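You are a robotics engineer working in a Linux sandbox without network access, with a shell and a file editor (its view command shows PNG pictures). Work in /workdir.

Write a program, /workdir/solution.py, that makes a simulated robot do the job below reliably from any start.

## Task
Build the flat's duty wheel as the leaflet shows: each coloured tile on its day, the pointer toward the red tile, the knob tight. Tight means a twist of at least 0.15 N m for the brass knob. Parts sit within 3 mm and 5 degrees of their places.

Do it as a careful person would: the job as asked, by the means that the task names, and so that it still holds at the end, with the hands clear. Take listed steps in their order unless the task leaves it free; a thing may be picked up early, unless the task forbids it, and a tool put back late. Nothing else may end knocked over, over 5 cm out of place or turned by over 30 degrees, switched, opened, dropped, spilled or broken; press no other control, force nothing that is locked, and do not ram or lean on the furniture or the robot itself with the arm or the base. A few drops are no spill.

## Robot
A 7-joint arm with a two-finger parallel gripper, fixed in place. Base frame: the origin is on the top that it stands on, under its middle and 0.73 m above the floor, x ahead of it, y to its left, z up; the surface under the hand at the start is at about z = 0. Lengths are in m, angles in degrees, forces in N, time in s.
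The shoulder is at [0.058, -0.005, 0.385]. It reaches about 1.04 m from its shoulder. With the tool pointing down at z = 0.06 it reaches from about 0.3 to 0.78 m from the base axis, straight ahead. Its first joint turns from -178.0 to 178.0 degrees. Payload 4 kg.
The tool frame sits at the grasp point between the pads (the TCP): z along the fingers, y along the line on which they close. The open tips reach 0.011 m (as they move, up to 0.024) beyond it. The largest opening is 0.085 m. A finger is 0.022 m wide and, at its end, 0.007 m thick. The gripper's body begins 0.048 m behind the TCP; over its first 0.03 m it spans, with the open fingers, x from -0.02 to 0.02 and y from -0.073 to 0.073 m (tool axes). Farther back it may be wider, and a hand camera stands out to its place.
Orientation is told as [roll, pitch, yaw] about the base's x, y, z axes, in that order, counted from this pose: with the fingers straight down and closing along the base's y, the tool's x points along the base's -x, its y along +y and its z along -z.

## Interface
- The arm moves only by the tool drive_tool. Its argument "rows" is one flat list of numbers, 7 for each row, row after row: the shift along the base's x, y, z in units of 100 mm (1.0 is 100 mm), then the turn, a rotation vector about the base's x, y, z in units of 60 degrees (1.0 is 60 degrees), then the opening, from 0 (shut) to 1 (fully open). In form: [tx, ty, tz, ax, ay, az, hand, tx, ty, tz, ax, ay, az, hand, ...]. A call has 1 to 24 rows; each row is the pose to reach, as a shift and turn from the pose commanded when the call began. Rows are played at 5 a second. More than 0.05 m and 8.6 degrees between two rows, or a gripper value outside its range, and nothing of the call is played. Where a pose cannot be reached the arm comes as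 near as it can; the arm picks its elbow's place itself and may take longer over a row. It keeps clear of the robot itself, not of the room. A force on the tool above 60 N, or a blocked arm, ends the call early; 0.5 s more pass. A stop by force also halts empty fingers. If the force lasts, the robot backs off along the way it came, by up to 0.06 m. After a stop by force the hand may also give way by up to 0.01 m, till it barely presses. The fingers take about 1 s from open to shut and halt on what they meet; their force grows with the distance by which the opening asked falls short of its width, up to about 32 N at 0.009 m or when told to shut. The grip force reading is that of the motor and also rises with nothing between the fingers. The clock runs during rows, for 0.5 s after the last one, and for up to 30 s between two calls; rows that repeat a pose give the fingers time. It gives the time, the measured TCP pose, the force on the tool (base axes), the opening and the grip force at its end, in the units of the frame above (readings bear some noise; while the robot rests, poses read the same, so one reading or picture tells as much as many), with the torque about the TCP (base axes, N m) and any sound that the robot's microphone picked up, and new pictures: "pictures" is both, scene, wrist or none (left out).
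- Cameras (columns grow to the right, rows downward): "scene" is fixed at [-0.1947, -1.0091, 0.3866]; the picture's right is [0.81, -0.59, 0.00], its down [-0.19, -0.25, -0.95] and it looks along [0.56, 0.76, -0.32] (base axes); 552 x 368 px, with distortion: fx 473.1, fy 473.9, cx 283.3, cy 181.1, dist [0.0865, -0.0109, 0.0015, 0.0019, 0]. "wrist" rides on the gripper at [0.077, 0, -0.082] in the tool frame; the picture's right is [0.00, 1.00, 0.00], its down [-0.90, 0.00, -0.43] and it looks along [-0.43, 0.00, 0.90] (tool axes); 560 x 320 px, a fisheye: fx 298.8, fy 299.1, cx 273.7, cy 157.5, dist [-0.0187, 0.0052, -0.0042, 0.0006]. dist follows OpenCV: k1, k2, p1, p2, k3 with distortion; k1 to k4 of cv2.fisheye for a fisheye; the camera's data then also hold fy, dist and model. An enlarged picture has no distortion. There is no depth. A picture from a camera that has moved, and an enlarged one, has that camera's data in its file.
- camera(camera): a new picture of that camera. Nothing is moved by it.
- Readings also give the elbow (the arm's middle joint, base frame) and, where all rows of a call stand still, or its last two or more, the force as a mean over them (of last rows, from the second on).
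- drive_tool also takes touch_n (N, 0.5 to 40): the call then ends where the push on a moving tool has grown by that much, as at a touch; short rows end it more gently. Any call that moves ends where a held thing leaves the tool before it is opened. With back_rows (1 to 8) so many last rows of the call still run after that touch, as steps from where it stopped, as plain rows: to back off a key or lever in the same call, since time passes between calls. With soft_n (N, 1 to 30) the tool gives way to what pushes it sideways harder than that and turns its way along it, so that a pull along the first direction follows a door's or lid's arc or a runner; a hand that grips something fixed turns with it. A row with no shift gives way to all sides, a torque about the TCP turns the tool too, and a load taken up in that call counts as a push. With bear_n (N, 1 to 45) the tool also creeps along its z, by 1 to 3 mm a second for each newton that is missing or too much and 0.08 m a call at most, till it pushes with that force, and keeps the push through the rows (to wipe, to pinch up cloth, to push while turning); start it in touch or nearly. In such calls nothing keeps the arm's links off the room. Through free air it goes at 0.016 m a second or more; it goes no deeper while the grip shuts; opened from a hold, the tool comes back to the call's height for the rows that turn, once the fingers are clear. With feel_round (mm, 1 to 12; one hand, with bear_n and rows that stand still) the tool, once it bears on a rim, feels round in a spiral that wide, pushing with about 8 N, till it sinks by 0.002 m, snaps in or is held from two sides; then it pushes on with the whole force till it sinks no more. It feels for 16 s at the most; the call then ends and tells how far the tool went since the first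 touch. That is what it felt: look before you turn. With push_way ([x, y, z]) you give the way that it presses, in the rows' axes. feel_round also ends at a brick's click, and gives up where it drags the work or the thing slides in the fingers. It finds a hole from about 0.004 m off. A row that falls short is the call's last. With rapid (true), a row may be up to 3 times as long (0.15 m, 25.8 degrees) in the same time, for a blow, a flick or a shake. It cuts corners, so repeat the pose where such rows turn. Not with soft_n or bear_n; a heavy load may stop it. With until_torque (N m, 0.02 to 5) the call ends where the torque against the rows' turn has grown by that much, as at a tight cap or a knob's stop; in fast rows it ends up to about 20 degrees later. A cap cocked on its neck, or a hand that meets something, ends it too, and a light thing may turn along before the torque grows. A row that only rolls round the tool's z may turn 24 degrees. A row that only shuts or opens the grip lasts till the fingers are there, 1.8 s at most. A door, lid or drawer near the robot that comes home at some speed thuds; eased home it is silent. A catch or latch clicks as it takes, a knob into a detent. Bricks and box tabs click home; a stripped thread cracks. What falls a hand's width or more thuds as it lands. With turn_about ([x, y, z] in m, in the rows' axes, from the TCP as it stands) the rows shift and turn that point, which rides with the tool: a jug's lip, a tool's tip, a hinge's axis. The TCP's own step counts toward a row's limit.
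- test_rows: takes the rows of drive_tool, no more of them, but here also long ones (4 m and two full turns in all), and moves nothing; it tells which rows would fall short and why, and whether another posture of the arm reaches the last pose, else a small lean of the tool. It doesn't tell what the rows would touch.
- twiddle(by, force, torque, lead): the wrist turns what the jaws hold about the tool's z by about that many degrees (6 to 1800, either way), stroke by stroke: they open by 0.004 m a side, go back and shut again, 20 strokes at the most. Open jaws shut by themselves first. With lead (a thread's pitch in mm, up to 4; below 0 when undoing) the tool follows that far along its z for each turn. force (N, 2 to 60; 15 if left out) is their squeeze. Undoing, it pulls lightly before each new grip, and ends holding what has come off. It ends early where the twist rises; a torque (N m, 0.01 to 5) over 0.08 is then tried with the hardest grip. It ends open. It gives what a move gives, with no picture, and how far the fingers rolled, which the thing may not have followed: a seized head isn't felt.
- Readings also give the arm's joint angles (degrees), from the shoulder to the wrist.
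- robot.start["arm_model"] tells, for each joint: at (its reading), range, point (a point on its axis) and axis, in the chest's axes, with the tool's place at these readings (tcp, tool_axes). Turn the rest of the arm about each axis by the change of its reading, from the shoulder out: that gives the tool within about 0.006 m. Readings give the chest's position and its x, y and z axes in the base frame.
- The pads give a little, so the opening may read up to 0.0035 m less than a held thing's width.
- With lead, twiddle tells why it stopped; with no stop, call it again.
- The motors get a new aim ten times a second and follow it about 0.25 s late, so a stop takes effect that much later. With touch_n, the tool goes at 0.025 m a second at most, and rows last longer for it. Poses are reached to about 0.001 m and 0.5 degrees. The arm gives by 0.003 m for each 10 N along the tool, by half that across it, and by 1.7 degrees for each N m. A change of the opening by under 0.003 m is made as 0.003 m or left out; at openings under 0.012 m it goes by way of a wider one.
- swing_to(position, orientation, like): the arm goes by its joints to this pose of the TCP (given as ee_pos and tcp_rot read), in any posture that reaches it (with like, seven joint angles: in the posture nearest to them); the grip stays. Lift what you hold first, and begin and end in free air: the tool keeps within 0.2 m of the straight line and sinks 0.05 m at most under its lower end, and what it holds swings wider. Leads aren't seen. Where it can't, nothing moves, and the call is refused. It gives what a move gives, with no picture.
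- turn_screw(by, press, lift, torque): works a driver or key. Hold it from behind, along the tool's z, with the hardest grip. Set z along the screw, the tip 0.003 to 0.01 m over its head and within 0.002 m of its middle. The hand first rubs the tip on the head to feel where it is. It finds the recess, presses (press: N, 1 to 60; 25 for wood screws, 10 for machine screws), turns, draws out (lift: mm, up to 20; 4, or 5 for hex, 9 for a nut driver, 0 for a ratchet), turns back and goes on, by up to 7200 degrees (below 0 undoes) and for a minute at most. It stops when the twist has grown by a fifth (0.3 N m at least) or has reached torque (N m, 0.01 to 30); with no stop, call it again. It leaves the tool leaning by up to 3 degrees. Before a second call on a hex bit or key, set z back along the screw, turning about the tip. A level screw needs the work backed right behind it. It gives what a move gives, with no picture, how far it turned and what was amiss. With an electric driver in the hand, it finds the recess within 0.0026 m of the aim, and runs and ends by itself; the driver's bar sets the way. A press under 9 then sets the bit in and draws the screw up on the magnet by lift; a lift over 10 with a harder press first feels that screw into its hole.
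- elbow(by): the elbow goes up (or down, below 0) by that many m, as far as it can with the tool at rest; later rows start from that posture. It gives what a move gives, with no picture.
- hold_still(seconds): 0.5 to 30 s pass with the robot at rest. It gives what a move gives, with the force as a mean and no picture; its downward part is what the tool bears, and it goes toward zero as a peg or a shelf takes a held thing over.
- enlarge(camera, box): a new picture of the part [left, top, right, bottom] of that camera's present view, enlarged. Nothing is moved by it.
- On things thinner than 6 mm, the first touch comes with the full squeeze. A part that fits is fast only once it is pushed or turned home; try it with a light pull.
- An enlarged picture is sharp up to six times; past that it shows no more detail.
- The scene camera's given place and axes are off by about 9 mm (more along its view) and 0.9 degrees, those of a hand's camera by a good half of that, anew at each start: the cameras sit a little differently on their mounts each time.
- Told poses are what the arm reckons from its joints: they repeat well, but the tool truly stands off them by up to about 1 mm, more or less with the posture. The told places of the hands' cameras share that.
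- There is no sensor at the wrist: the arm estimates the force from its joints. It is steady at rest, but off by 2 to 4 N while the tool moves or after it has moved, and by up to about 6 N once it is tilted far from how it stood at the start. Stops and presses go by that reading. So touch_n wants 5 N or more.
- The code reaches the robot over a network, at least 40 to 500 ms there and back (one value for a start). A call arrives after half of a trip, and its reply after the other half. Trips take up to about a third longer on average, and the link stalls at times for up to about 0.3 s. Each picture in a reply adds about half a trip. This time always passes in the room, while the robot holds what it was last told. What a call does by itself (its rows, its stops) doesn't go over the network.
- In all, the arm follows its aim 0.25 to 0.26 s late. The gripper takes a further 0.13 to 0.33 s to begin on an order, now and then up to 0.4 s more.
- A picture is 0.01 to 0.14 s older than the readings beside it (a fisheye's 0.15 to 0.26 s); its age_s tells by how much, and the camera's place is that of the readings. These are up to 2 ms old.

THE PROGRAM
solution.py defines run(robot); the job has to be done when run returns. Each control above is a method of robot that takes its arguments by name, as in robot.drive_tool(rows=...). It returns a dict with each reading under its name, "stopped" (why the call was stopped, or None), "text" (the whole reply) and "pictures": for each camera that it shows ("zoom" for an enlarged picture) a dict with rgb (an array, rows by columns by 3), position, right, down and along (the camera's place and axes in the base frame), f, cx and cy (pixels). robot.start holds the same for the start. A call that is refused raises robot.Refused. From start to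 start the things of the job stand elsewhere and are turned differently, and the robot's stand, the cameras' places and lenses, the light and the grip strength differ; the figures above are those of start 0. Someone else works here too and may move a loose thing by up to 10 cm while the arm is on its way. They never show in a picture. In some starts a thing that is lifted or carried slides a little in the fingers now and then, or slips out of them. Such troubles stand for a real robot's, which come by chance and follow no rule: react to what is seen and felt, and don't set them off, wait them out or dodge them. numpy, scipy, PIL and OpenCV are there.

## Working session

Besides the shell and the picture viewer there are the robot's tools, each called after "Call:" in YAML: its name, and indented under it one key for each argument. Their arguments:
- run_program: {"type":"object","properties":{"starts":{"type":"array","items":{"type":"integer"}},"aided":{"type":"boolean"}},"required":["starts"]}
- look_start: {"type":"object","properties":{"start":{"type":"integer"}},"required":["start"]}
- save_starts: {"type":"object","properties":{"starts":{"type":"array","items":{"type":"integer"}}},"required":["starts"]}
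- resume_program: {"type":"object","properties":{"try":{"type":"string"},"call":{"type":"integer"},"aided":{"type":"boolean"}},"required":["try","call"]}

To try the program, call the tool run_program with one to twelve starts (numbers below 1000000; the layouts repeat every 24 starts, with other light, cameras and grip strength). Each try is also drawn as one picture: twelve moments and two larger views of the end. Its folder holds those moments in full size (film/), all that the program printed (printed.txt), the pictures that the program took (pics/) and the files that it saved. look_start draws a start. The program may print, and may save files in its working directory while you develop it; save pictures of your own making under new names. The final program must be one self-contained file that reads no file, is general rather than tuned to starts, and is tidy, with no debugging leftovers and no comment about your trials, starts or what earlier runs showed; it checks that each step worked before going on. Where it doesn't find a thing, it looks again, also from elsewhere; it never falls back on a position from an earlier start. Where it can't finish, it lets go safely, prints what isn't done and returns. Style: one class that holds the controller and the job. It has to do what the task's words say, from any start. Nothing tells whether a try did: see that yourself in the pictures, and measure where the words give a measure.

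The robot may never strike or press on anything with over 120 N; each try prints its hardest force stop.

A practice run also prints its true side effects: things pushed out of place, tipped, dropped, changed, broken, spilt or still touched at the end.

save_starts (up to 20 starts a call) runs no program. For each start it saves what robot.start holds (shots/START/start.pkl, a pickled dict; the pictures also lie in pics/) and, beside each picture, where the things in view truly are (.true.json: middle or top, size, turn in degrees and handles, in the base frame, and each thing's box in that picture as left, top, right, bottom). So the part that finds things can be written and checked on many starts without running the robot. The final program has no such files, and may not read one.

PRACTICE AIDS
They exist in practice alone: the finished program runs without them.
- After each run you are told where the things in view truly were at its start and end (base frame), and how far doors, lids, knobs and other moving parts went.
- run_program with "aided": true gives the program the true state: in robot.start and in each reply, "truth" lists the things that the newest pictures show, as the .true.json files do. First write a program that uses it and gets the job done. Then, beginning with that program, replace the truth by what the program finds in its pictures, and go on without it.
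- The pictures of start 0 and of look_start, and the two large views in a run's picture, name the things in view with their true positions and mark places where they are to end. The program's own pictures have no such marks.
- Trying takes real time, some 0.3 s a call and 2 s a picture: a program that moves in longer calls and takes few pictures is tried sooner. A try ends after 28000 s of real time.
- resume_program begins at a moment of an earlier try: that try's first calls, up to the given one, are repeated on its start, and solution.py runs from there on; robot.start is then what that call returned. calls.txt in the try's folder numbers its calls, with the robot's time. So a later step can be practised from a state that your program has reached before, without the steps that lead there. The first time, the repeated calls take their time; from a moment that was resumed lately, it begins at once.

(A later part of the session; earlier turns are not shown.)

```bash
cd /workdir && cat p2.py | sed -n 1,420p
```

```text
# ---------------------------------------------------------------- the arm

# The hand's frame sits at the TCP, with z up the hand and x toward the camera.
SHOULDER, WRIST, WIDEST = np.array([0.06, 0.0, 0.385]), np.array([0, 0, 0.3095]), 0.085
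PEDESTAL = [block((-0.2, 0.125), (-0.125, 0.215), (0.075, 0.11)), prism(arc(0.12, 24), 0, 0.012),
            prism(arc(0.085, 16), 0, 0.075), prism(arc(0.055, 12, centre=SHOULDER[:2]), 0.11, 0.45)]
TABLE = block((-2, 2), (-2, 2), (-1, 0))
HAND_BODY = np.vstack([shell(solid, 0.012) for solid in (
    block((-0.02, 0.02), (-0.073, 0.073), (0.048, 0.11)), block((-0.06, 0.105), (-0.035, 0.035), (0.08, 0.14)),
    block((0, 0.085), (-0.052, 0.052), (0.14, 0.2)), prism(arc(0.047, 12), 0.09, 0.36))])


def fingertip(opening):
    """How far the fingers reach beyond the TCP."""
    return np.sqrt(0.0571 ** 2 - (opening / 2 - 0.0049) ** 2) - 0.032


def fingers(opening):
    tip, inner = -fingertip(opening), opening / 2
    pieces = (0.011, 0.0075, 0, 0.038), (0.0135, 0.016, 0.012, 0.038), (0.0195, 0.028, 0.038, 0.07)
    return [block((-half, half), (side * inner, side * (inner + thick)), (tip + low, tip + high))
            for side in (1, -1) for half, thick, low, high in pieces]


@lru_cache
def hand_points(opening):
    return np.vstack([HAND_BODY] + [shell(solid, 0.004 if solid.low < 0 else 0.01) for solid in fingers(opening)])


def azimuth(point):
    return bearing(point[:2] - SHOULDER[:2])


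def twist(hand):
    """How far the camera is turned away from the arm's outward direction: about the last joint's angle."""
    return wrap(bearing(level(hand)[:, 0]) - azimuth(hand[:3, 3]))


def in_reach(hand):
    wrist = place(hand, WRIST) - SHOULDER
    return np.hypot(wrist[0], wrist[1]) > 0.25 and np.linalg.norm(wrist) < 0.71 and slant(hand) < 62


def route(start, goal, last_joint, stride):
    """The poses of a way that sweeps round the shoulder and leaves the wrist unwound."""
    def coordinates(hand):
        way = azimuth(hand[:3, 3])
        lean = rotation_vector(tipped(slant(hand), bearing(hand[:2, 2]) - way))
        return np.r_[np.linalg.norm(hand[:2, 3] - SHOULDER[:2]), hand[2, 3], way, lean[:2], twist(hand)]

    def pose(radius, z, way, roll, pitch, turn):
        return shift(*SHOULDER[:2]) @ spin(z=way) @ shift(radius, 0, z) @ spin(roll, pitch) @ spin(z=turn)

    first, last = coordinates(start), coordinates(goal)
    first[5] = last_joint + wrap(first[5] - last_joint)
    if abs(wrap(last[5] - first[5])) < 15:
        last[5] = first[5] + wrap(last[5] - first[5])
    probes = [pose(*values) for values in np.linspace(first, last, 11)]
    steps = np.array([apart(a, b) for a, b in zip(probes, probes[1:])]) / (stride, min(7.5, 400 * stride))
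    return [pose(*values) for values in np.linspace(first, last, int(10 * steps.max()) + 2)[1:]]


def clear(points, hands, obstacles):
    """Whether points that ride with the hand keep their margin from all obstacles at these poses."""
    for hand in hands:
        cloud = place(hand, points)
        for pose, solid, margin in obstacles:
            low = cloud[cloud[:, 2] < solid_top(pose, solid) + margin]
            if len(low) and gap(low, pose, solid) < margin:
                return False
    return True


def solid_top(pose, solid):
    return (solid.outline @ pose[2, :2]).max() + max(solid.low * pose[2, 2], solid.high * pose[2, 2]) + pose[2, 3]


# ---------------------------------------------------------------- the job

ORDER = (*COLOURS, "collar", "pointer", "knob")
HOVER, TRAVEL_HEIGHT, STICK_HEIGHT = 0.075, 0.11, 0.01
THREAD_PITCH, THREAD_LENGTH, SLACK, TIGHT = 0.00125, 0.0075, 30, 0.3

# How far a fit may go along and about a thing's own axes.
LYING = (0.005, 0.005, 0.005, 5, 5, 5)
HELD = (0.004, 0.001, 0.003, 2, 5, 1)
UNTILTED = (0.004, 0.004, 0.002, 0.1, 0.1, 3)
SEATED = (0.0005, 0.0005, 0.003, 0.3, 0.3, 3)
STANDING = (0.005, 0.005, 0.0005, 0.15, 0.15, 3)
UNCALIBRATED = (0.01, 0.01, 0.01, 1, 1, 3)

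# Where a part that catches on its pins or on the stud is tried, from where they were seen.
ASIDES = [(0, 0), *arc(0.001, 6)[[0, 3, 1, 4, 2, 5]], *arc(0.0019, 9)]

# Where to look for parts, from the wheel's middle: toward Monday and to its left.
SPOTS = ((-0.03, 0), (0, 0.27), (0, -0.27), (-0.17, 0.02), (-0.12, -0.36), (-0.1, 0.25), (0.12, 0.42), (0.12, -0.4),
         (-0.25, -0.15), (0.2, 0.15), (0.2, -0.15))


class WheelBuilder:
    def __init__(self, robot):
        self.robot = robot
        self.note(robot.start)
        self.jaws = WIDEST
        self.lens = make_view(robot.start["pictures"]["wrist"], np.eye(4))
        self.camera = inverse(self.hand) @ self.lens.told
        self.mount = np.eye(4)
        self.wheel = self.mat = self.leaflet = self.sticks = None
        self.loose = {}  # the poses of the parts that lie about
        self.seated = []  # the parts that are on the wheel
        self.held = self.grip = self.origin = None  # the part in the hand, its pose there, and where it lay
        self.missed = []  # the poses of the hand at grasps that came to nothing

    # ------------------------------------------------------------ moving

    def note(self, reading, aim=None):
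        """Takes in a reading. The arm lands a little off each time, so its aim is only drawn toward it."""
        self.reading = reading
        self.hand = shift(*reading["ee_pos"])
        self.hand[:3, :3] = Rotation.from_euler("xyz", reading["tcp_rot"], degrees=True).as_matrix() * [-1, -1, 1]
        self.aim = self.hand if aim is None else aim @ nudge(0.3 * numbers(inverse(aim) @ self.hand))

    def route_to(self, goal, stride, start=None):
        return route(self.aim if start is None else start, goal, self.reading["joint angles"][6], stride)

    def play(self, poses, **options):
        """Drives through poses; tells whether the hand got to the last one unhindered."""
        for first in range(0, len(poses), 22):
            batch = poses[first:first + 22]
            rows = [[*(pose - self.aim)[:3, 3] / 0.1, *rotation_vector(pose @ inverse(self.aim)) / 60,
                     self.jaws / WIDEST] for pose in batch]
            self.note(self.robot.drive_tool(rows=np.ravel(rows).tolist(), **options), batch[-1])
            if self.reading["stopped"] or not close(self.hand, batch[-1], 0.008, 4):
                self.note(self.reading)
                return False
        return True

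    def move(self, goal, stride=0.02, **options):
        return self.play(self.route_to(goal, stride) + [goal], **options)

    def rise_to(self, height):
        self.move(shift(z=max(0.0, height - self.aim[2, 3])) @ self.aim, 0.04)

    def riders(self):
        """Points of the hand and of what it holds, in the hand's frame."""
        if not self.held:
            return hand_points(self.jaws)
        thing = SHAPES[self.held]
        return np.vstack([hand_points(thing.width), place(self.grip, thing.edges[:, :3])])

    def skimming(self, hand):
        """A pose of the hand, raised or lowered till it and its part just clear whatever may be under them."""
        cloud = place(hand, self.riders())
        hub = 0.07 if "pointer" in self.seated else 0.015
        stud, tiles = self.wheel[2, 3] + np.array([STUD_HEIGHT, TILE.height])
        ground = MAT_HEIGHT + (KNOB.height if self.loose else STICK_HEIGHT)
        tops = np.interp(np.linalg.norm(cloud[:, :2] - self.wheel[:2, 3], axis=1),
                         [hub, hub + 0.025, 0.135, 0.175], [stud, tiles, tiles, ground])
        return shift(z=(tops - cloud[:, 2]).max() + 0.007) @ hand

    def unwind(self):
        """Rises clear of everything and swings into the posture in which the wrist has its full range."""
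        self.rise_to(0.4)
        way = azimuth(self.hand[:3, 3])
        spot = place(shift(*SHOULDER[:2]) @ spin(z=way), [0.38, 0, 0.4])
        self.note(self.robot.swing_to(position=spot.tolist(), orientation=[0, 0, wrap(way + 180)],
                                      like=[way, 20, 0, 85, 0, 75, 0]))

    def travel(self, goal):
        """Goes to a pose, from a better posture if a joint runs out on the way; tells whether it got there."""
        bend, last_joint = self.reading["joint angles"][5:]
        if not self.held and abs(bend) > 25 and abs(wrap(last_joint - twist(self.hand))) > 90:
            self.unwind()
        poses = self.way_to(goal)
        if not poses or self.play(poses):
            return bool(poses)
        if self.reading["stopped"]:
            return False
        self.unwind()
        poses = self.way_to(goal)
        return bool(poses) and self.play(poses)

    def way_to(self, goal):
        """A way over the top of the parts, and higher where the leaflet or the pedestal is near; or None."""
        points, start = self.riders(), self.aim
        for margin, extra in product((0.012, 0.003), (0, 0.04, 0.1, 0.2)):
            if self.held:
                way = [shift(z=extra) @ self.skimming(pose) for pose in [start] + self.route_to(goal, 0.02)]
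            else:
                high = max(TRAVEL_HEIGHT, min(start[2, 3], goal[2, 3])) + extra
                way = [end @ shift(z=max(0.0, high - end[2, 3]) / end[2, 2]) for end in (start, goal)]
            corners = [start, *way, goal]
            poses = [pose for a, b in zip(corners, corners[1:]) if not close(a, b, 0.002, 0.5)
                     for pose in self.route_to(b, 0.03 if self.held else 0.044, a)]
            if clear(points, poses, self.furniture(margin)):
                return poses + [goal]
        return None

    def set_jaws(self, opening):
        self.jaws = min(opening, WIDEST)
        self.play([self.aim] * 2)

    def back_off(self, distance=HOVER):
        self.move(self.aim @ shift(z=distance))

    def holding(self):
        return abs(self.reading["opening"] - SHAPES[self.held].width) < 0.004

    # ------------------------------------------------------------ what is where

    def furniture(self, margin):
        things = [(np.eye(4), solid, margin) for solid in PEDESTAL]
        return things + ([] if self.leaflet is None else [(self.leaflet, LEAFLET, margin)])

    def parts(self, without=None):
        """The solids of the parts, wherever they are, with their poses."""
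        poses = {**self.loose, **{name: self.wheel @ SEATS[name] for name in self.seated}}
        if self.held:
            poses[self.held] = self.hand @ self.grip
        return [(pose, solid) for name, pose in poses.items() if name != without for solid in SHAPES[name].solids]

    def obstacles(self, without, margin=0.01):
        things = self.parts(without) + [(self.wheel, solid) for solid in (DISC, HANGER, STUD)]
        things += [(self.wheel @ shift(*pin), PIN) for pins in PINS.values() for pin in pins]
        ground = [(np.eye(4), TABLE, 0.001), (self.mat, MAT, 0.001)]
        return [(pose, solid, 0.002) for pose, solid in things] + ground + self.furniture(margin)

    # ------------------------------------------------------------ looking

    def look(self, target=None, radius=1.0):
        """A picture of the wrist camera: the whole one, or the part round a point enlarged."""
        if target is None:
            picture = self.robot.camera(camera="wrist")["pictures"]["wrist"]
        else:
            self.lens.pose = self.hand @ self.camera @ self.mount
            size = np.array(self.lens.rgb.shape[1::-1])
            half = int(np.clip(radius * self.lens.focal[0] / np.linalg.norm(target - self.lens.pose[:3, 3]),
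                               size.min() / 7, size.min() / 2))
            middle = np.clip(project(self.lens, target), half, size - half).astype(int)
            picture = self.robot.enlarge(camera="wrist", box=[*(middle - half).tolist(), *(middle + half).tolist()])
            picture = picture["pictures"]["zoom"]
        view = make_view(picture, self.mount)
        view.fixed = [(self.hand, solid) for solid in fingers(self.reading["opening"])]
        view.blockers = view.fixed = view.fixed + [thing[:2] for thing in self.furniture(0)]
        return view

    def look_from(self, target, distance, turn=0, off=8, roll=0):
        """Aims the camera at a point from so far, turned from outward, and as near as it can to off from plumb."""
        for angle in sorted(range(-25, 56, 3), key=lambda angle: abs(angle - off)):
            camera = (shift(*target) @ spin(z=azimuth(target) + turn) @ spin(y=angle) @ spin(x=roll)
                      @ shift(z=distance) @ spin(z=-90) @ spin(x=180))
            hand = camera @ inverse(self.camera)
            if in_reach(hand):
                self.jaws = WIDEST
                return self.travel(hand)
        return False

    def fit_wheel(self, view, yaws, reach, freedom=STANDING):
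        view.blockers = view.fixed + self.parts()
        return locate(view, wheel_shape(self.seated), [self.wheel @ spin(z=yaw) for yaw in yaws], reach, freedom, 7)

    def fit_part(self, view, name, guesses, reach, freedom, **options):
        view.blockers = view.fixed + self.parts(without=name)
        return locate(view, SHAPES[name], guesses, reach, freedom, **options)

    def fit_loose(self, view, name, guesses, reach, **options):
        """A fit of a part that lies about; it scores less where its colour or its place speaks against it."""
        thing = SHAPES[name]
        score, pose = self.fit_part(view, name, guesses, reach, LYING, **options)
        if (name_of(view, thing, pose) != name or not self.in_sight(view, thing, pose)
                or gap([place(pose, thing.middle)], self.wheel, DISC) < 0):
            return 0.0, pose
        return score - 0.1 * (gap(place(pose, thing.edges[:, :3]), self.mat, MAT) < -0.006), pose

    def fit_any_way(self, view, name, spot, reach):
        """The best fit of a part round a spot: flat, leaning or toppled, on the mat or on the wheel."""
        thing, eye, fits = SHAPES[name], view.pose[:3, 3], []
        middles = [eye + (spot - eye) * (eye[2] - z) / (eye[2] - spot[2]) for z in (0.022, 0.047)]
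        for tilt in thing.tilts:
            count = 1 + int(np.sin(np.radians(tilt)) * (59 if thing.round else 16))
            guesses = [shift(*middle) @ tipped(tilt, 360 * way / count) @ spin(z=yaw) @ shift(*-thing.middle)
                       for middle, way, yaw in product(middles, range(count), [0] if thing.round else range(0, 360, 8))]
            score, pose = self.fit_loose(view, name, guesses, reach, tries=8, bias=0, colour=name)
            fits.append((score - 0.002 * min(25, slant(pose)), pose))
        return max(fits, key=lambda fit: fit[0])

    def find_wheel(self):
        """Looks for the wheel from high up, then for its Monday from near."""
        height = MAT_HEIGHT + WHEEL_HEIGHT
        first = azimuth((self.hand if self.wheel is None else self.wheel)[:3, 3])
        for turn in (0, 40, -40, 80, -80, 20, -20):
            spot = place(shift(*SHOULDER[:2]) @ spin(z=wrap(first + turn)), [0.42, 0, height])
            if not self.look_from(spot, 0.48):
                continue
            score, pose = scan(self.look(), wheel_shape(), spot, 0.6, 0.004, [0], 1)[0]
            if score > 0.35 and self.look_from(pose[:3, 3], 0.3, off=15):
                self.wheel = pose
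                score, pose = self.fit_wheel(self.look(pose[:3, 3]), np.arange(0, 360, 1.5), 0.03,
                                             UNCALIBRATED if self.mat is None else STANDING)
                if score > 0.55:
                    self.wheel = level(pose)
                    return
        raise RuntimeError("the wheel was not found")

    def calibrate(self, swing):
        """Works out the camera's mounting and the wheel's pose from views all round; tells whether they agree."""
        views = [self.look(self.wheel[:3, 3], 0.15)
                 for turn, off, roll in ((-110, 10, 0), (-110, 40, 0), (0, 25, 18), (0, 25, -18), (110, 25, 0))
                 if self.look_from(self.wheel[:3, 3], 0.27, turn + swing, off, roll)]
        marks = wheel_shape().edges[::4, :3]
        for reach in (0.035, 0.01):
            fits = [(view, *self.fit_wheel(view, (0, -1.5, 1.5), reach, UNCALIBRATED)) for view in views]
            sights = [(view, project(view, place(pose, marks))) for view, score, pose in fits if score > 0.55]
            if len(sights) < 4:
                return False
            guess = shift(*self.wheel[:2, 3], MAT_HEIGHT + WHEEL_HEIGHT) @ spin(z=bearing(self.wheel[:, 0]))
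            miss, mount, wheel = solve_mount(sights, marks, guess)
            if miss > 1.5:
                return False
            self.mount, self.wheel = mount, wheel
            for view in views:
                view.pose = view.told @ mount
        return True

    def find_surroundings(self):
        """The mat lies under the wheel, and the leaflet stands behind Monday."""
        self.mat = self.wheel
        guess = self.wheel @ shift(0.2, 0, -self.wheel[2, 3])
        for aside in (0, 0.12, -0.12):
            target = place(self.wheel, [0.12, aside, 0])
            if self.look_from(target, 0.48, wrap(bearing(self.wheel[:, 0]) - azimuth(target)), off=0):
                score, pose = find_leaflet(self.look(), guess)
                if score > 0.55:
                    self.leaflet = pose
                    return
        raise RuntimeError("the leaflet was not found")

    def survey(self, spot, turn=0):
        """Looks round a spot from above and notes where the parts there lie."""
        if not self.look_from(spot, 0.48, turn):
            return
        view, found = self.look(spot), {}
        wanted = [name for name in ORDER if name not in self.seated]
        for thing, height, scale, least in ((TILE, MAT_HEIGHT, 0.0015, 0.62), (COLLAR, 0.005, 0.001, 0.5),
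                                            (POINTER, 0.016, 0.0012, 0.6), (KNOB, MAT_HEIGHT, 0.001, 0.6)):
            if not any(SHAPES[name] is thing for name in wanted):
                continue
            yaws = [0] if thing.round else range(0, 360, 6)
            for _, pose in scan(view, thing, np.r_[spot[:2], height], 0.3, scale, yaws, 10):
                score, pose = refine(view, thing, pose, LYING, 0.003)
                name = name_of(view, thing, pose)
                if name in wanted and score > max(least, found.get(name, [0])[0]) and self.in_sight(view, thing, pose):
                    found[name] = score, level(pose)
        for name, (score, pose) in found.items():
            if score > 0.7 or name not in self.loose:
                self.loose[name] = pose

    def hunt(self, name, spot, reach, turn=0):
        """Looks closely round a spot for a part, however it has come to lie; tells whether it is there."""
        spot = np.r_[spot[:2], 0.03]
        if not self.look_from(spot, 0.32, turn):
            return False
        score, pose = self.fit_any_way(self.look(spot, reach + 0.05), name, spot, reach)
        if score > 0.5:
            self.loose[name] = pose
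        return score > 0.5

    def in_sight(self, view, thing, pose):
        points = place(pose, thing.face)
        shown = within(view, project(view, points))
        for where, solid in view.fixed + [(self.wheel, HANGER)]:
            shown &= ~hidden(points, view.pose[:3, 3], where, solid)
        return shown.mean() > 0.7

    def spots(self):
        return [place(self.mat, [*spot, -WHEEL_HEIGHT]) for spot in SPOTS]

    def follow_wheel(self, view, reach):
        """Notes where a picture shows the wheel now; tells whether it is near where it was."""
        score, pose = self.fit_wheel(view, (0,) if reach < 0.005 else (0, -2, 2, -4, 4), reach)
        if score > 0.45:
            self.wheel = shift(*pose[:2, 3], self.wheel[2, 3]) @ spin(z=bearing(pose[:, 0]))
        return score > 0.45

    # ------------------------------------------------------------ taking parts

    def seat(self, name, grip):
        """A part's seat on the wheel; a round part is turned there to suit the arm."""
        seats = [SEATS[name] @ spin(z=yaw) for yaw in (range(0, 360, 10) if SHAPES[name].round else [0])]
        hands = [self.wheel @ seat @ inverse(grip) for seat in seats]
        return seats[np.argmin([abs(twist(hand)) + 1000 * (not in_reach(hand)) for hand in hands])]

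    def grasps(self, name, pose):
        """The grasps of a part that are within reach, easiest first: the hand's pose, and the part's in it."""
        thing, fallen, options = SHAPES[name], slant(pose) > 45, []
        low, middle = thing.band
        yaws, rolls = (0, 180), (0, -5, 5, -10, 10, -15, 15)
        if thing.round:
            first = bearing(pose[2]) if 45 < slant(pose) < 135 else -bearing(pose[:, 0])
            yaws, rolls = first + np.arange(0, 360, 15), (0,)
        pitches, lifts = (range(-160, 161, 4), (0, -0.2)) if fallen else (range(-40, 41, 4), (0, 0.2))
        for yaw, pitch, roll, lift in product(yaws, pitches, rolls, lifts):
            corner = 0.011 * np.sin(np.radians(abs(pitch)))
            depth = 0.003 if fallen else (middle - low - corner) / np.cos(np.radians(pitch))
            hold = shift(z=middle + lift * thing.height) @ spin(z=yaw) @ spin(y=pitch)
            back = shift(z=fingertip(thing.width) - depth)
            hand = pose @ hold @ spin(x=roll) @ back
            shallow = lift * thing.height + thing.width / 2 * np.sin(np.radians(abs(roll))) - depth > 0.001
            if shallow or not (in_reach(hand) and in_reach(hand @ shift(z=HOVER))):
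                continue
            # The pads square the part up as they close, so no roll is left in the grip.
            grip, twists = inverse(hold @ back) @ spin(z=yaw if thing.round else 0), [twist(hand)]
            if not thing.round:
                seated = self.wheel @ SEATS[name] @ inverse(grip)
                twists += [twist(seated) if in_reach(seated) else 1000]
            cost = abs(pitch) / 8 + abs(roll) / 3 + 10 * abs(lift) + slant(hand) / 30
            cost += sum(abs(angle) / 120 + max(0, abs(angle) - 150) / 15 for angle in twists)
            cost += apart(hand, self.hand)[1] / 60 * (apart(hand, self.hand)[0] < 1.3 * HOVER)
```

```bash
cd /workdir && cat p2.py | sed -n 420,900p
```

```text
            cost += apart(hand, self.hand)[1] / 60 * (apart(hand, self.hand)[0] < 1.3 * HOVER)
            options.append((cost + sum(2 for other in self.missed if close(hand, other, 0.004, 6)), hand, grip))
        return sorted(options, key=lambda option: option[0])

    def plan_grasp(self, name, pose):
        """The easiest grasp that touches nothing else: the hand's pose, the part's pose in it, the opening."""
        options = [(cost + extra, hand, grip, SHAPES[name].width + room, margin)
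                   for cost, hand, grip in self.grasps(name, pose)
                   for extra, room, margin in ((0, 0.016, 0.01), (1.5, 0.008, 0.01), (3, 0.008, 0.003))]
        obstacles = {margin: self.obstacles(name, margin) for margin in (0.01, 0.003)}
        for _, hand, grip, opening, margin in sorted(options, key=lambda option: option[0]):
            hands = [hand @ shift(z=back) for back in (0, 0.015, 0.04, HOVER)] + [shift(z=0.03) @ hand]
            if clear(hand_points(opening), hands, obstacles[margin]):
                return hand, grip, opening
        return None

    def push_clear(self, name):
        """Pushes a part away from what hems it in, with the shut fingertips; tells whether that was done."""
        thing, pose, obstacles = SHAPES[name], self.loose[name], self.obstacles(name, 0.004)
        middle, edges = place(pose, thing.middle), place(pose, thing.edges[:, :3])
        things = [(where, solid) for where, solid, _ in obstacles if solid is not TABLE and solid is not MAT]
        ways = sorted(np.c_[arc(1, 24), np.zeros(24)],
                      key=lambda way: -min(gap(edges + 0.03 * way, *other) for other in things))
        for way, lean, yaw in product(ways[:12], (0, 20), (90, -90, 0, 180)):
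            tip = middle - way * (((middle - edges) @ way).max() + 0.014)
            hand = shift(*tip) @ tipped(lean, bearing(way)) @ spin(z=bearing(way) + yaw) @ shift(z=fingertip(0))
            hands = [shift(z=HOVER) @ hand, hand, shift(*0.04 * way) @ hand]
            if (all(map(in_reach, hands)) and abs(twist(hand)) < 150 and clear(hand_points(0), hands, obstacles)
                    and self.travel(hands[0])):
                self.set_jaws(0)
                if self.move(hand, 0.005, touch_n=6):
                    self.move(hands[2], 0.005, touch_n=8)
                self.back_off()
                return self.hunt(name, middle + 0.03 * way, 0.045)
        return False

    def close_in(self, name):
        """Hovers over a part till the picture and the planned grasp agree; None if it isn't there."""
        thing, grasp = SHAPES[name], self.plan_grasp(name, self.loose[name])
        for _ in range(6):
            pose, self.jaws = self.loose[name], WIDEST
            middle = place(pose, thing.middle)
            if not (self.travel(grasp[0] @ shift(z=HOVER)) if grasp else self.look_from(middle, 0.22, off=25)):
                return None
            view = self.look(middle, thing.radius + 0.022)
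            guesses = [pose] + [turned(pose, tipped(*tilt)) for tilt in product((12, 24), range(0, 360, 45))]
            score, pose = self.fit_loose(view, name, guesses, 0.015)
            if score < (0.8 if thing.round else 0.6):
                score, pose = max((score, pose), self.fit_any_way(view, name, middle, 0.02), key=lambda fit: fit[0])
            if score < (0.62 if thing.round else 0.55):
                return None
            self.loose[name] = refine(view, thing, level(pose), UNTILTED)[1] if slant(pose) < thing.doubt else pose
            grasp = self.plan_grasp(name, self.loose[name])
            if grasp is None:
                if not self.push_clear(name):
                    return None
                grasp = self.plan_grasp(name, self.loose[name])
            elif close(self.aim, grasp[0] @ shift(z=HOVER), 0.01, 6):
                return grasp
        return None

    def approach(self, name):
        """Finds a part, wherever it is now, and hovers over it; gives the grasp."""
        grasp = name in self.loose and self.close_in(name)
        if grasp:
            return grasp
        last = self.loose.get(name, self.wheel)[:3, 3]
        spots = [last] + sorted(self.spots(), key=lambda spot: np.linalg.norm(spot - last))
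        for turn, spot in product((0, 70), spots):
            self.loose.pop(name, None)
            if spot is not last:
                self.survey(spot, turn)
            near, reach = (self.loose[name][:3, 3], 0.045) if name in self.loose else (spot, 0.125)
            grasp = self.hunt(name, near, reach, turn) and self.close_in(name)
            if grasp:
                return grasp
        raise RuntimeError(f"the {name} was not found where the fingers can take it")

    def take(self, name):
        """Grips a part and lifts it; tells whether the hand holds it."""
        hand, grip, self.jaws = self.approach(name)
        if not (self.move(hand @ shift(z=0.03), 0.012) and self.move(hand, 0.005, touch_n=8)):
            self.missed.append(hand)
            self.back_off()
            return False
        self.set_jaws(SHAPES[name].width - 0.012)
        self.held, self.grip, self.origin = name, grip, self.loose.pop(name)
        if not self.holding():
            self.missed.append(hand)
        elif not self.move(self.skimming(self.aim), 0.005, touch_n=8) and self.holding():
            self.missed.append(hand)  # it is caught on something
            self.move(hand, 0.005, touch_n=8)
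            self.let_go()
            return False
        return self.keeps_hold()

    def keeps_hold(self):
        """Whether the part is still in the hand; if not, it is looked for below."""
        if self.holding():
            return True
        name = self.held
        self.let_go()
        self.hunt(name, self.loose[name][:3, 3], 0.045)
        return False

    def let_go(self):
        """Opens a little and backs away from the part."""
        pose = self.hand @ self.grip
        self.set_jaws(max(self.reading["opening"], SHAPES[self.held].width) + 0.008)
        self.loose[self.held], self.held = pose, None
        self.back_off()

    def check_grip(self, view):
        """Notes how a picture shows the part to sit in the fingers; tells whether it is seen there."""
        thing, known = SHAPES[self.held], self.hand @ self.grip
        pivot = self.hand @ shift(z=-0.015)
        guesses = [pivot @ spin(y=pitch) @ inverse(pivot) @ known for pitch in (0, -8, 8, -18, 18)]
        score, pose = self.fit_part(view, self.held, guesses, 0.01, HELD)
        if score < 0.45:
            return False
        if slant(inverse(known) @ pose) < thing.doubt:
            pose = refine(view, thing, shift(*(pose - known)[:3, 3]) @ known, UNTILTED)[1]
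        self.grip = inverse(self.hand) @ pose
        return True

    def set_aside(self, room=0.19):
        """Sets the held part down on the mat, so far from the stud: upright if the hand can lean that far."""
        thing, centre = SHAPES[self.held], self.wheel[:3, 3]
        taken = [pose[:3, 3] for pose in (*self.loose.values(), self.sticks) if pose is not None]
        spots = [place(self.mat, [x, y, -WHEEL_HEIGHT])
                 for x, y in product(np.arange(-0.1, 0.11, 0.025), np.arange(-0.36, 0.37, 0.03))]
        spots = [spot for spot in spots
                 if 0.32 < np.linalg.norm((spot - SHOULDER)[:2]) < 0.6 and np.linalg.norm(spot - centre) > room
                 and all(np.linalg.norm(spot - other) > 0.11 for other in taken)]
        spots = sorted(spots, key=lambda spot: np.linalg.norm(spot - self.hand[:3, 3]))[:12]
        sides = [shift(z=thing.width / 2) @ spin(y=turn) @ shift(*-thing.middle) for turn in (90, -90) if thing.round]
        hands = []
        for rest, spot in product([np.eye(4)] + sides, spots):
            # With the jaws closing toward the arm, and a top that points away from the wheel, it is easy to take again.
            poses = [shift(*spot) @ spin(z=azimuth(spot) + yaw) @ rest for yaw in (90, -90, 60, -60, 120, -120, 0)]
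            hands += [pose @ inverse(self.grip) for pose in poses if pose[:2, 2] @ (spot - centre)[:2] >= 0]
        points, obstacles = hand_points(thing.width + 0.008), self.obstacles(self.held)
        hand = next((hand for hand in hands if in_reach(hand) and abs(twist(hand)) < 150
                     and clear(points, [hand, hand @ shift(z=HOVER)], obstacles)), self.origin @ inverse(self.grip))
        self.travel(self.skimming(hand))
        if self.keeps_hold():
            self.move(shift(z=-0.012) @ hand, 0.003, touch_n=6)
            self.let_go()

    # ------------------------------------------------------------ fitting parts

    def over_seat(self, seat, height):
        """The hand's pose that holds its part so far over a seat; the knob is held plumb, to be turned."""
        goal = self.wheel @ shift(z=height) @ seat
        hand = goal @ inverse(self.grip)
        if self.held == "knob":
            hand = shift(*(goal - level(hand) @ self.grip)[:3, 3]) @ level(hand)
        return hand

    def is_cocked(self):
        """Whether the held part sits too crooked in the fingers to be fitted so."""
        return slant(self.grip) > (3 if self.held == "knob" else 30)

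    def height_over(self, seat):
        return (inverse(self.wheel @ seat) @ self.hand @ self.grip)[2, 3]

    def line_up(self, seat, height):
        """Brings the held part so far over its seat; tells whether picture and aim agree there."""
        self.travel(self.over_seat(seat, height))
        for _ in range(5):
            if not self.keeps_hold():
                return False
            view = self.look(place(self.hand, [0, 0, -0.02]))
            if not (self.check_grip(view) and self.follow_wheel(view, 0.02)) or self.is_cocked():
                return False
            if close(self.aim, self.over_seat(seat, height), 0.0015, 1.5):
                return True
            self.move(self.over_seat(seat, height), 0.012)
        return False

    def push_home(self):
        """Lowers the held part onto its seat; where it catches, it is raised and tried a little aside."""
        seat = self.seat(self.held, self.grip)
        entry = (PIN_HEIGHT if self.held in COLOURS else STUD_HEIGHT) - seat[2, 3]
        home = THREAD_LENGTH if self.held == "knob" else 0.0
        for _ in range(2):
            if not self.line_up(seat, entry + 0.007):
                return False
            height, centre, asides = entry + 0.002, np.zeros(2), list(ASIDES)
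            while asides:
                aside = centre + asides.pop(0)
                self.move(shift(*aside) @ self.over_seat(seat, height + 0.002))
                unhindered = self.move(shift(*aside) @ self.over_seat(seat, home - 0.008), 0.002, touch_n=6)
                if not self.keeps_hold() or unhindered:
                    return False
                before, height = height, self.height_over(seat)
                if height < home + min(0.004, (entry - home) / 2):
                    self.wheel = shift(z=(height - home) / 2 if self.held in COLOURS else 0) @ self.wheel
                    return True
                if height < before - 0.004:
                    centre, asides = aside, list(ASIDES[1:])
            self.move(self.over_seat(seat, entry + 0.007), 0.005)
        return False

    def sits_right(self, name):
        """Whether a new picture shows a part down on its seat and turned as it should be."""
        thing = SHAPES[name]
        view = self.look(place(self.wheel @ SEATS[name], thing.middle))
        self.follow_wheel(view, 0.008)
        seat = self.wheel @ SEATS[name]
        score, pose = self.fit_part(view, name, [seat], 0.004, SEATED)
        sight = place(seat, thing.middle) - view.pose[:3, 3]
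        off = place(pose, thing.middle) - place(seat, thing.middle)
        across = np.linalg.norm(np.cross(off, sight)) / np.linalg.norm(sight)
        return (score > 0.5 and across < 0.0022 and np.linalg.norm(off) < 0.007
                and (thing.round or abs(bearing((inverse(seat) @ pose)[:, 0])) < 3))

    def confirm(self, name):
        """Whether a part is seen to sit right, from here or else from farther up."""
        if self.sits_right(name):
            return True
        self.find_wheel()
        return self.sits_right(name)

    def run_down(self):
        """Twiddles the knob down to just before it bears on the pointer; tells whether it turned that far."""
        left = 360 * THREAD_LENGTH / THREAD_PITCH - SLACK
        for _ in range(6):
            self.note(self.robot.twiddle(by=min(left, 720), force=15, torque=TIGHT, lead=1000 * THREAD_PITCH))
            self.jaws = self.reading["opening"]
            left -= self.reading["fingers rolled"]
            if left < 6:
                break
        return left < 360

    def fit(self, name):
        """Puts one part on the wheel."""
        self.missed = []
        for _ in range(12):
            if not self.take(name):
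                continue
            if not self.is_cocked() and self.push_home():
                jammed = name == "knob" and not self.run_down()
                self.let_go()
                if jammed:
                    raise RuntimeError("the knob jammed before it was down")
                if self.confirm(name):
                    del self.loose[name]
                    self.seated.append(name)
                    return
            elif self.held and self.is_cocked():
                self.set_aside()
            elif self.held:
                self.set_aside(room=0.27)  # the wheel may not be where it was
                self.find_wheel()
        raise RuntimeError(f"the {name} would not go on")

    # ------------------------------------------------------------ clamping the pointer

    def grip_on_hub(self, thing, seats):
        """Grips a part that is on the stud, at the handiest of some poses on the wheel."""
        holds = [seat @ shift(z=thing.band[0] + fingertip(thing.width)) for seat in seats]
        for _ in range(3):
            hold = min(holds, key=lambda hold: abs(twist(self.wheel @ hold)) + 1000 * (not in_reach(self.wheel @ hold)))
            self.jaws = thing.width + 0.016
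            if self.travel(self.wheel @ hold @ shift(z=HOVER)) and self.follow_wheel(self.look(self.wheel[:3, 3]), 0.02):
                if self.move(self.wheel @ hold @ shift(z=0.03), 0.012) and self.move(self.wheel @ hold, 0.005, touch_n=8):
                    self.set_jaws(thing.width - 0.012)
                    if abs(self.reading["opening"] - thing.width) < 0.004:
                        return
                self.leave_hub(thing)
            self.find_wheel()
        raise RuntimeError("the fingers get no grip at the hub, so the pointer is not clamped")

    def leave_hub(self, thing):
        self.set_jaws(thing.width + 0.016)
        self.back_off()

    def grip_knob(self):
        self.grip_on_hub(KNOB, [SEATS["knob"] @ spin(z=yaw) for yaw in range(0, 360, 10)])

    def turn_knob(self, angle):
        """Turns the gripped knob and gives the twist; it presses the loose wheel down, which would else turn along."""
        turns = np.linspace(0, angle, int(abs(angle) / 5) + 2)[1:]
        self.play([self.aim @ spin(z=-turn) for turn in [*turns, angle]], bear_n=7)
        return self.reading["torque"][2]

    def tighten(self):
        """Turns the slack knob in small steps till the twist has risen; single readings of it are too rough."""
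        twists = []
        for _ in range(8):
            self.grip_knob()
            lowest, tight = self.hand[2, 3] - 0.004, False
            for _ in range(40):
                twists.append(self.turn_knob(2))
                tight = len(twists) > 10 and np.mean(twists[-3:]) - np.median(twists[:9]) > TIGHT
                if tight or self.hand[2, 3] < lowest:
                    break
            self.leave_hub(KNOB)
            if tight:
                return
        raise RuntimeError("the knob does not get tight")

    def pointer_angle(self):
        """How far a new picture shows the pointer to be turned from the red tile."""
        for _ in range(3):
            view = self.look(place(self.wheel, [0, 0, COLLAR.height]))
            if self.follow_wheel(view, 0.008):
                fits = [self.fit_part(view, "pointer", [self.wheel @ spin(z=yaw) @ SEATS["pointer"]], 0.004, SEATED)
                        for yaw in range(0, 360, 4)]
                score, pose = max(fits, key=lambda fit: fit[0])
                if score > 0.5:
                    return bearing((inverse(self.wheel) @ pose)[:, 0])
            self.find_wheel()
        raise RuntimeError("the pointer is not seen on the hub")

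    def set_pointer(self):
        """The pointer may have turned while the knob went on; gripped in front of the knob, it is turned back."""
        for _ in range(4):
            angle = self.pointer_angle()
            if abs(angle) < 2:
                return
            front = spin(z=angle) @ shift(0.026, 0, COLLAR.height)
            self.grip_on_hub(POINTER, [front, front @ spin(z=180)])
            turns = [*np.linspace(0, -angle, int(abs(angle) / 3) + 2), -angle]
            self.play([self.wheel @ spin(z=turn) @ inverse(self.wheel) @ self.aim for turn in turns], touch_n=12)
            self.leave_hub(POINTER)

    def clamp_pointer(self):
        """Tightens the knob with the pointer toward the red tile."""
        for attempt in range(3):
            if attempt:
                self.grip_knob()
                self.turn_knob(-2 * SLACK)
                self.leave_hub(KNOB)
            self.set_pointer()
            self.tighten()
            if abs(self.pointer_angle()) < 3.5:
                return
        raise RuntimeError("the pointer does not stay toward the red tile")

    # ------------------------------------------------------------ the whole job

    def build(self):
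        self.rise_to(0.36)
        for swing in (0, 20, -20, 10):
            self.find_wheel()
            if self.calibrate(swing):
                break
        else:
            raise RuntimeError("the views of the wheel do not agree")
        self.find_surroundings()
        for spot in self.spots()[:5]:
            if len(self.loose) < len(ORDER):
                self.survey(spot)
        self.sticks = self.loose.get("pointer")
        for name in ORDER:
            self.fit(name)
        self.clamp_pointer()

    def run(self):
        try:
            self.build()
        except (RuntimeError, self.robot.Refused) as trouble:
            left = [name for name in ORDER if name not in self.seated]
            print(f"Not finished: {trouble}. Parts still to be fitted: {', '.join(left) or 'none'}.")
            if self.held:
                self.set_aside()
        self.rise_to(0.22)


def run(robot):
    WheelBuilder(robot).run()
```

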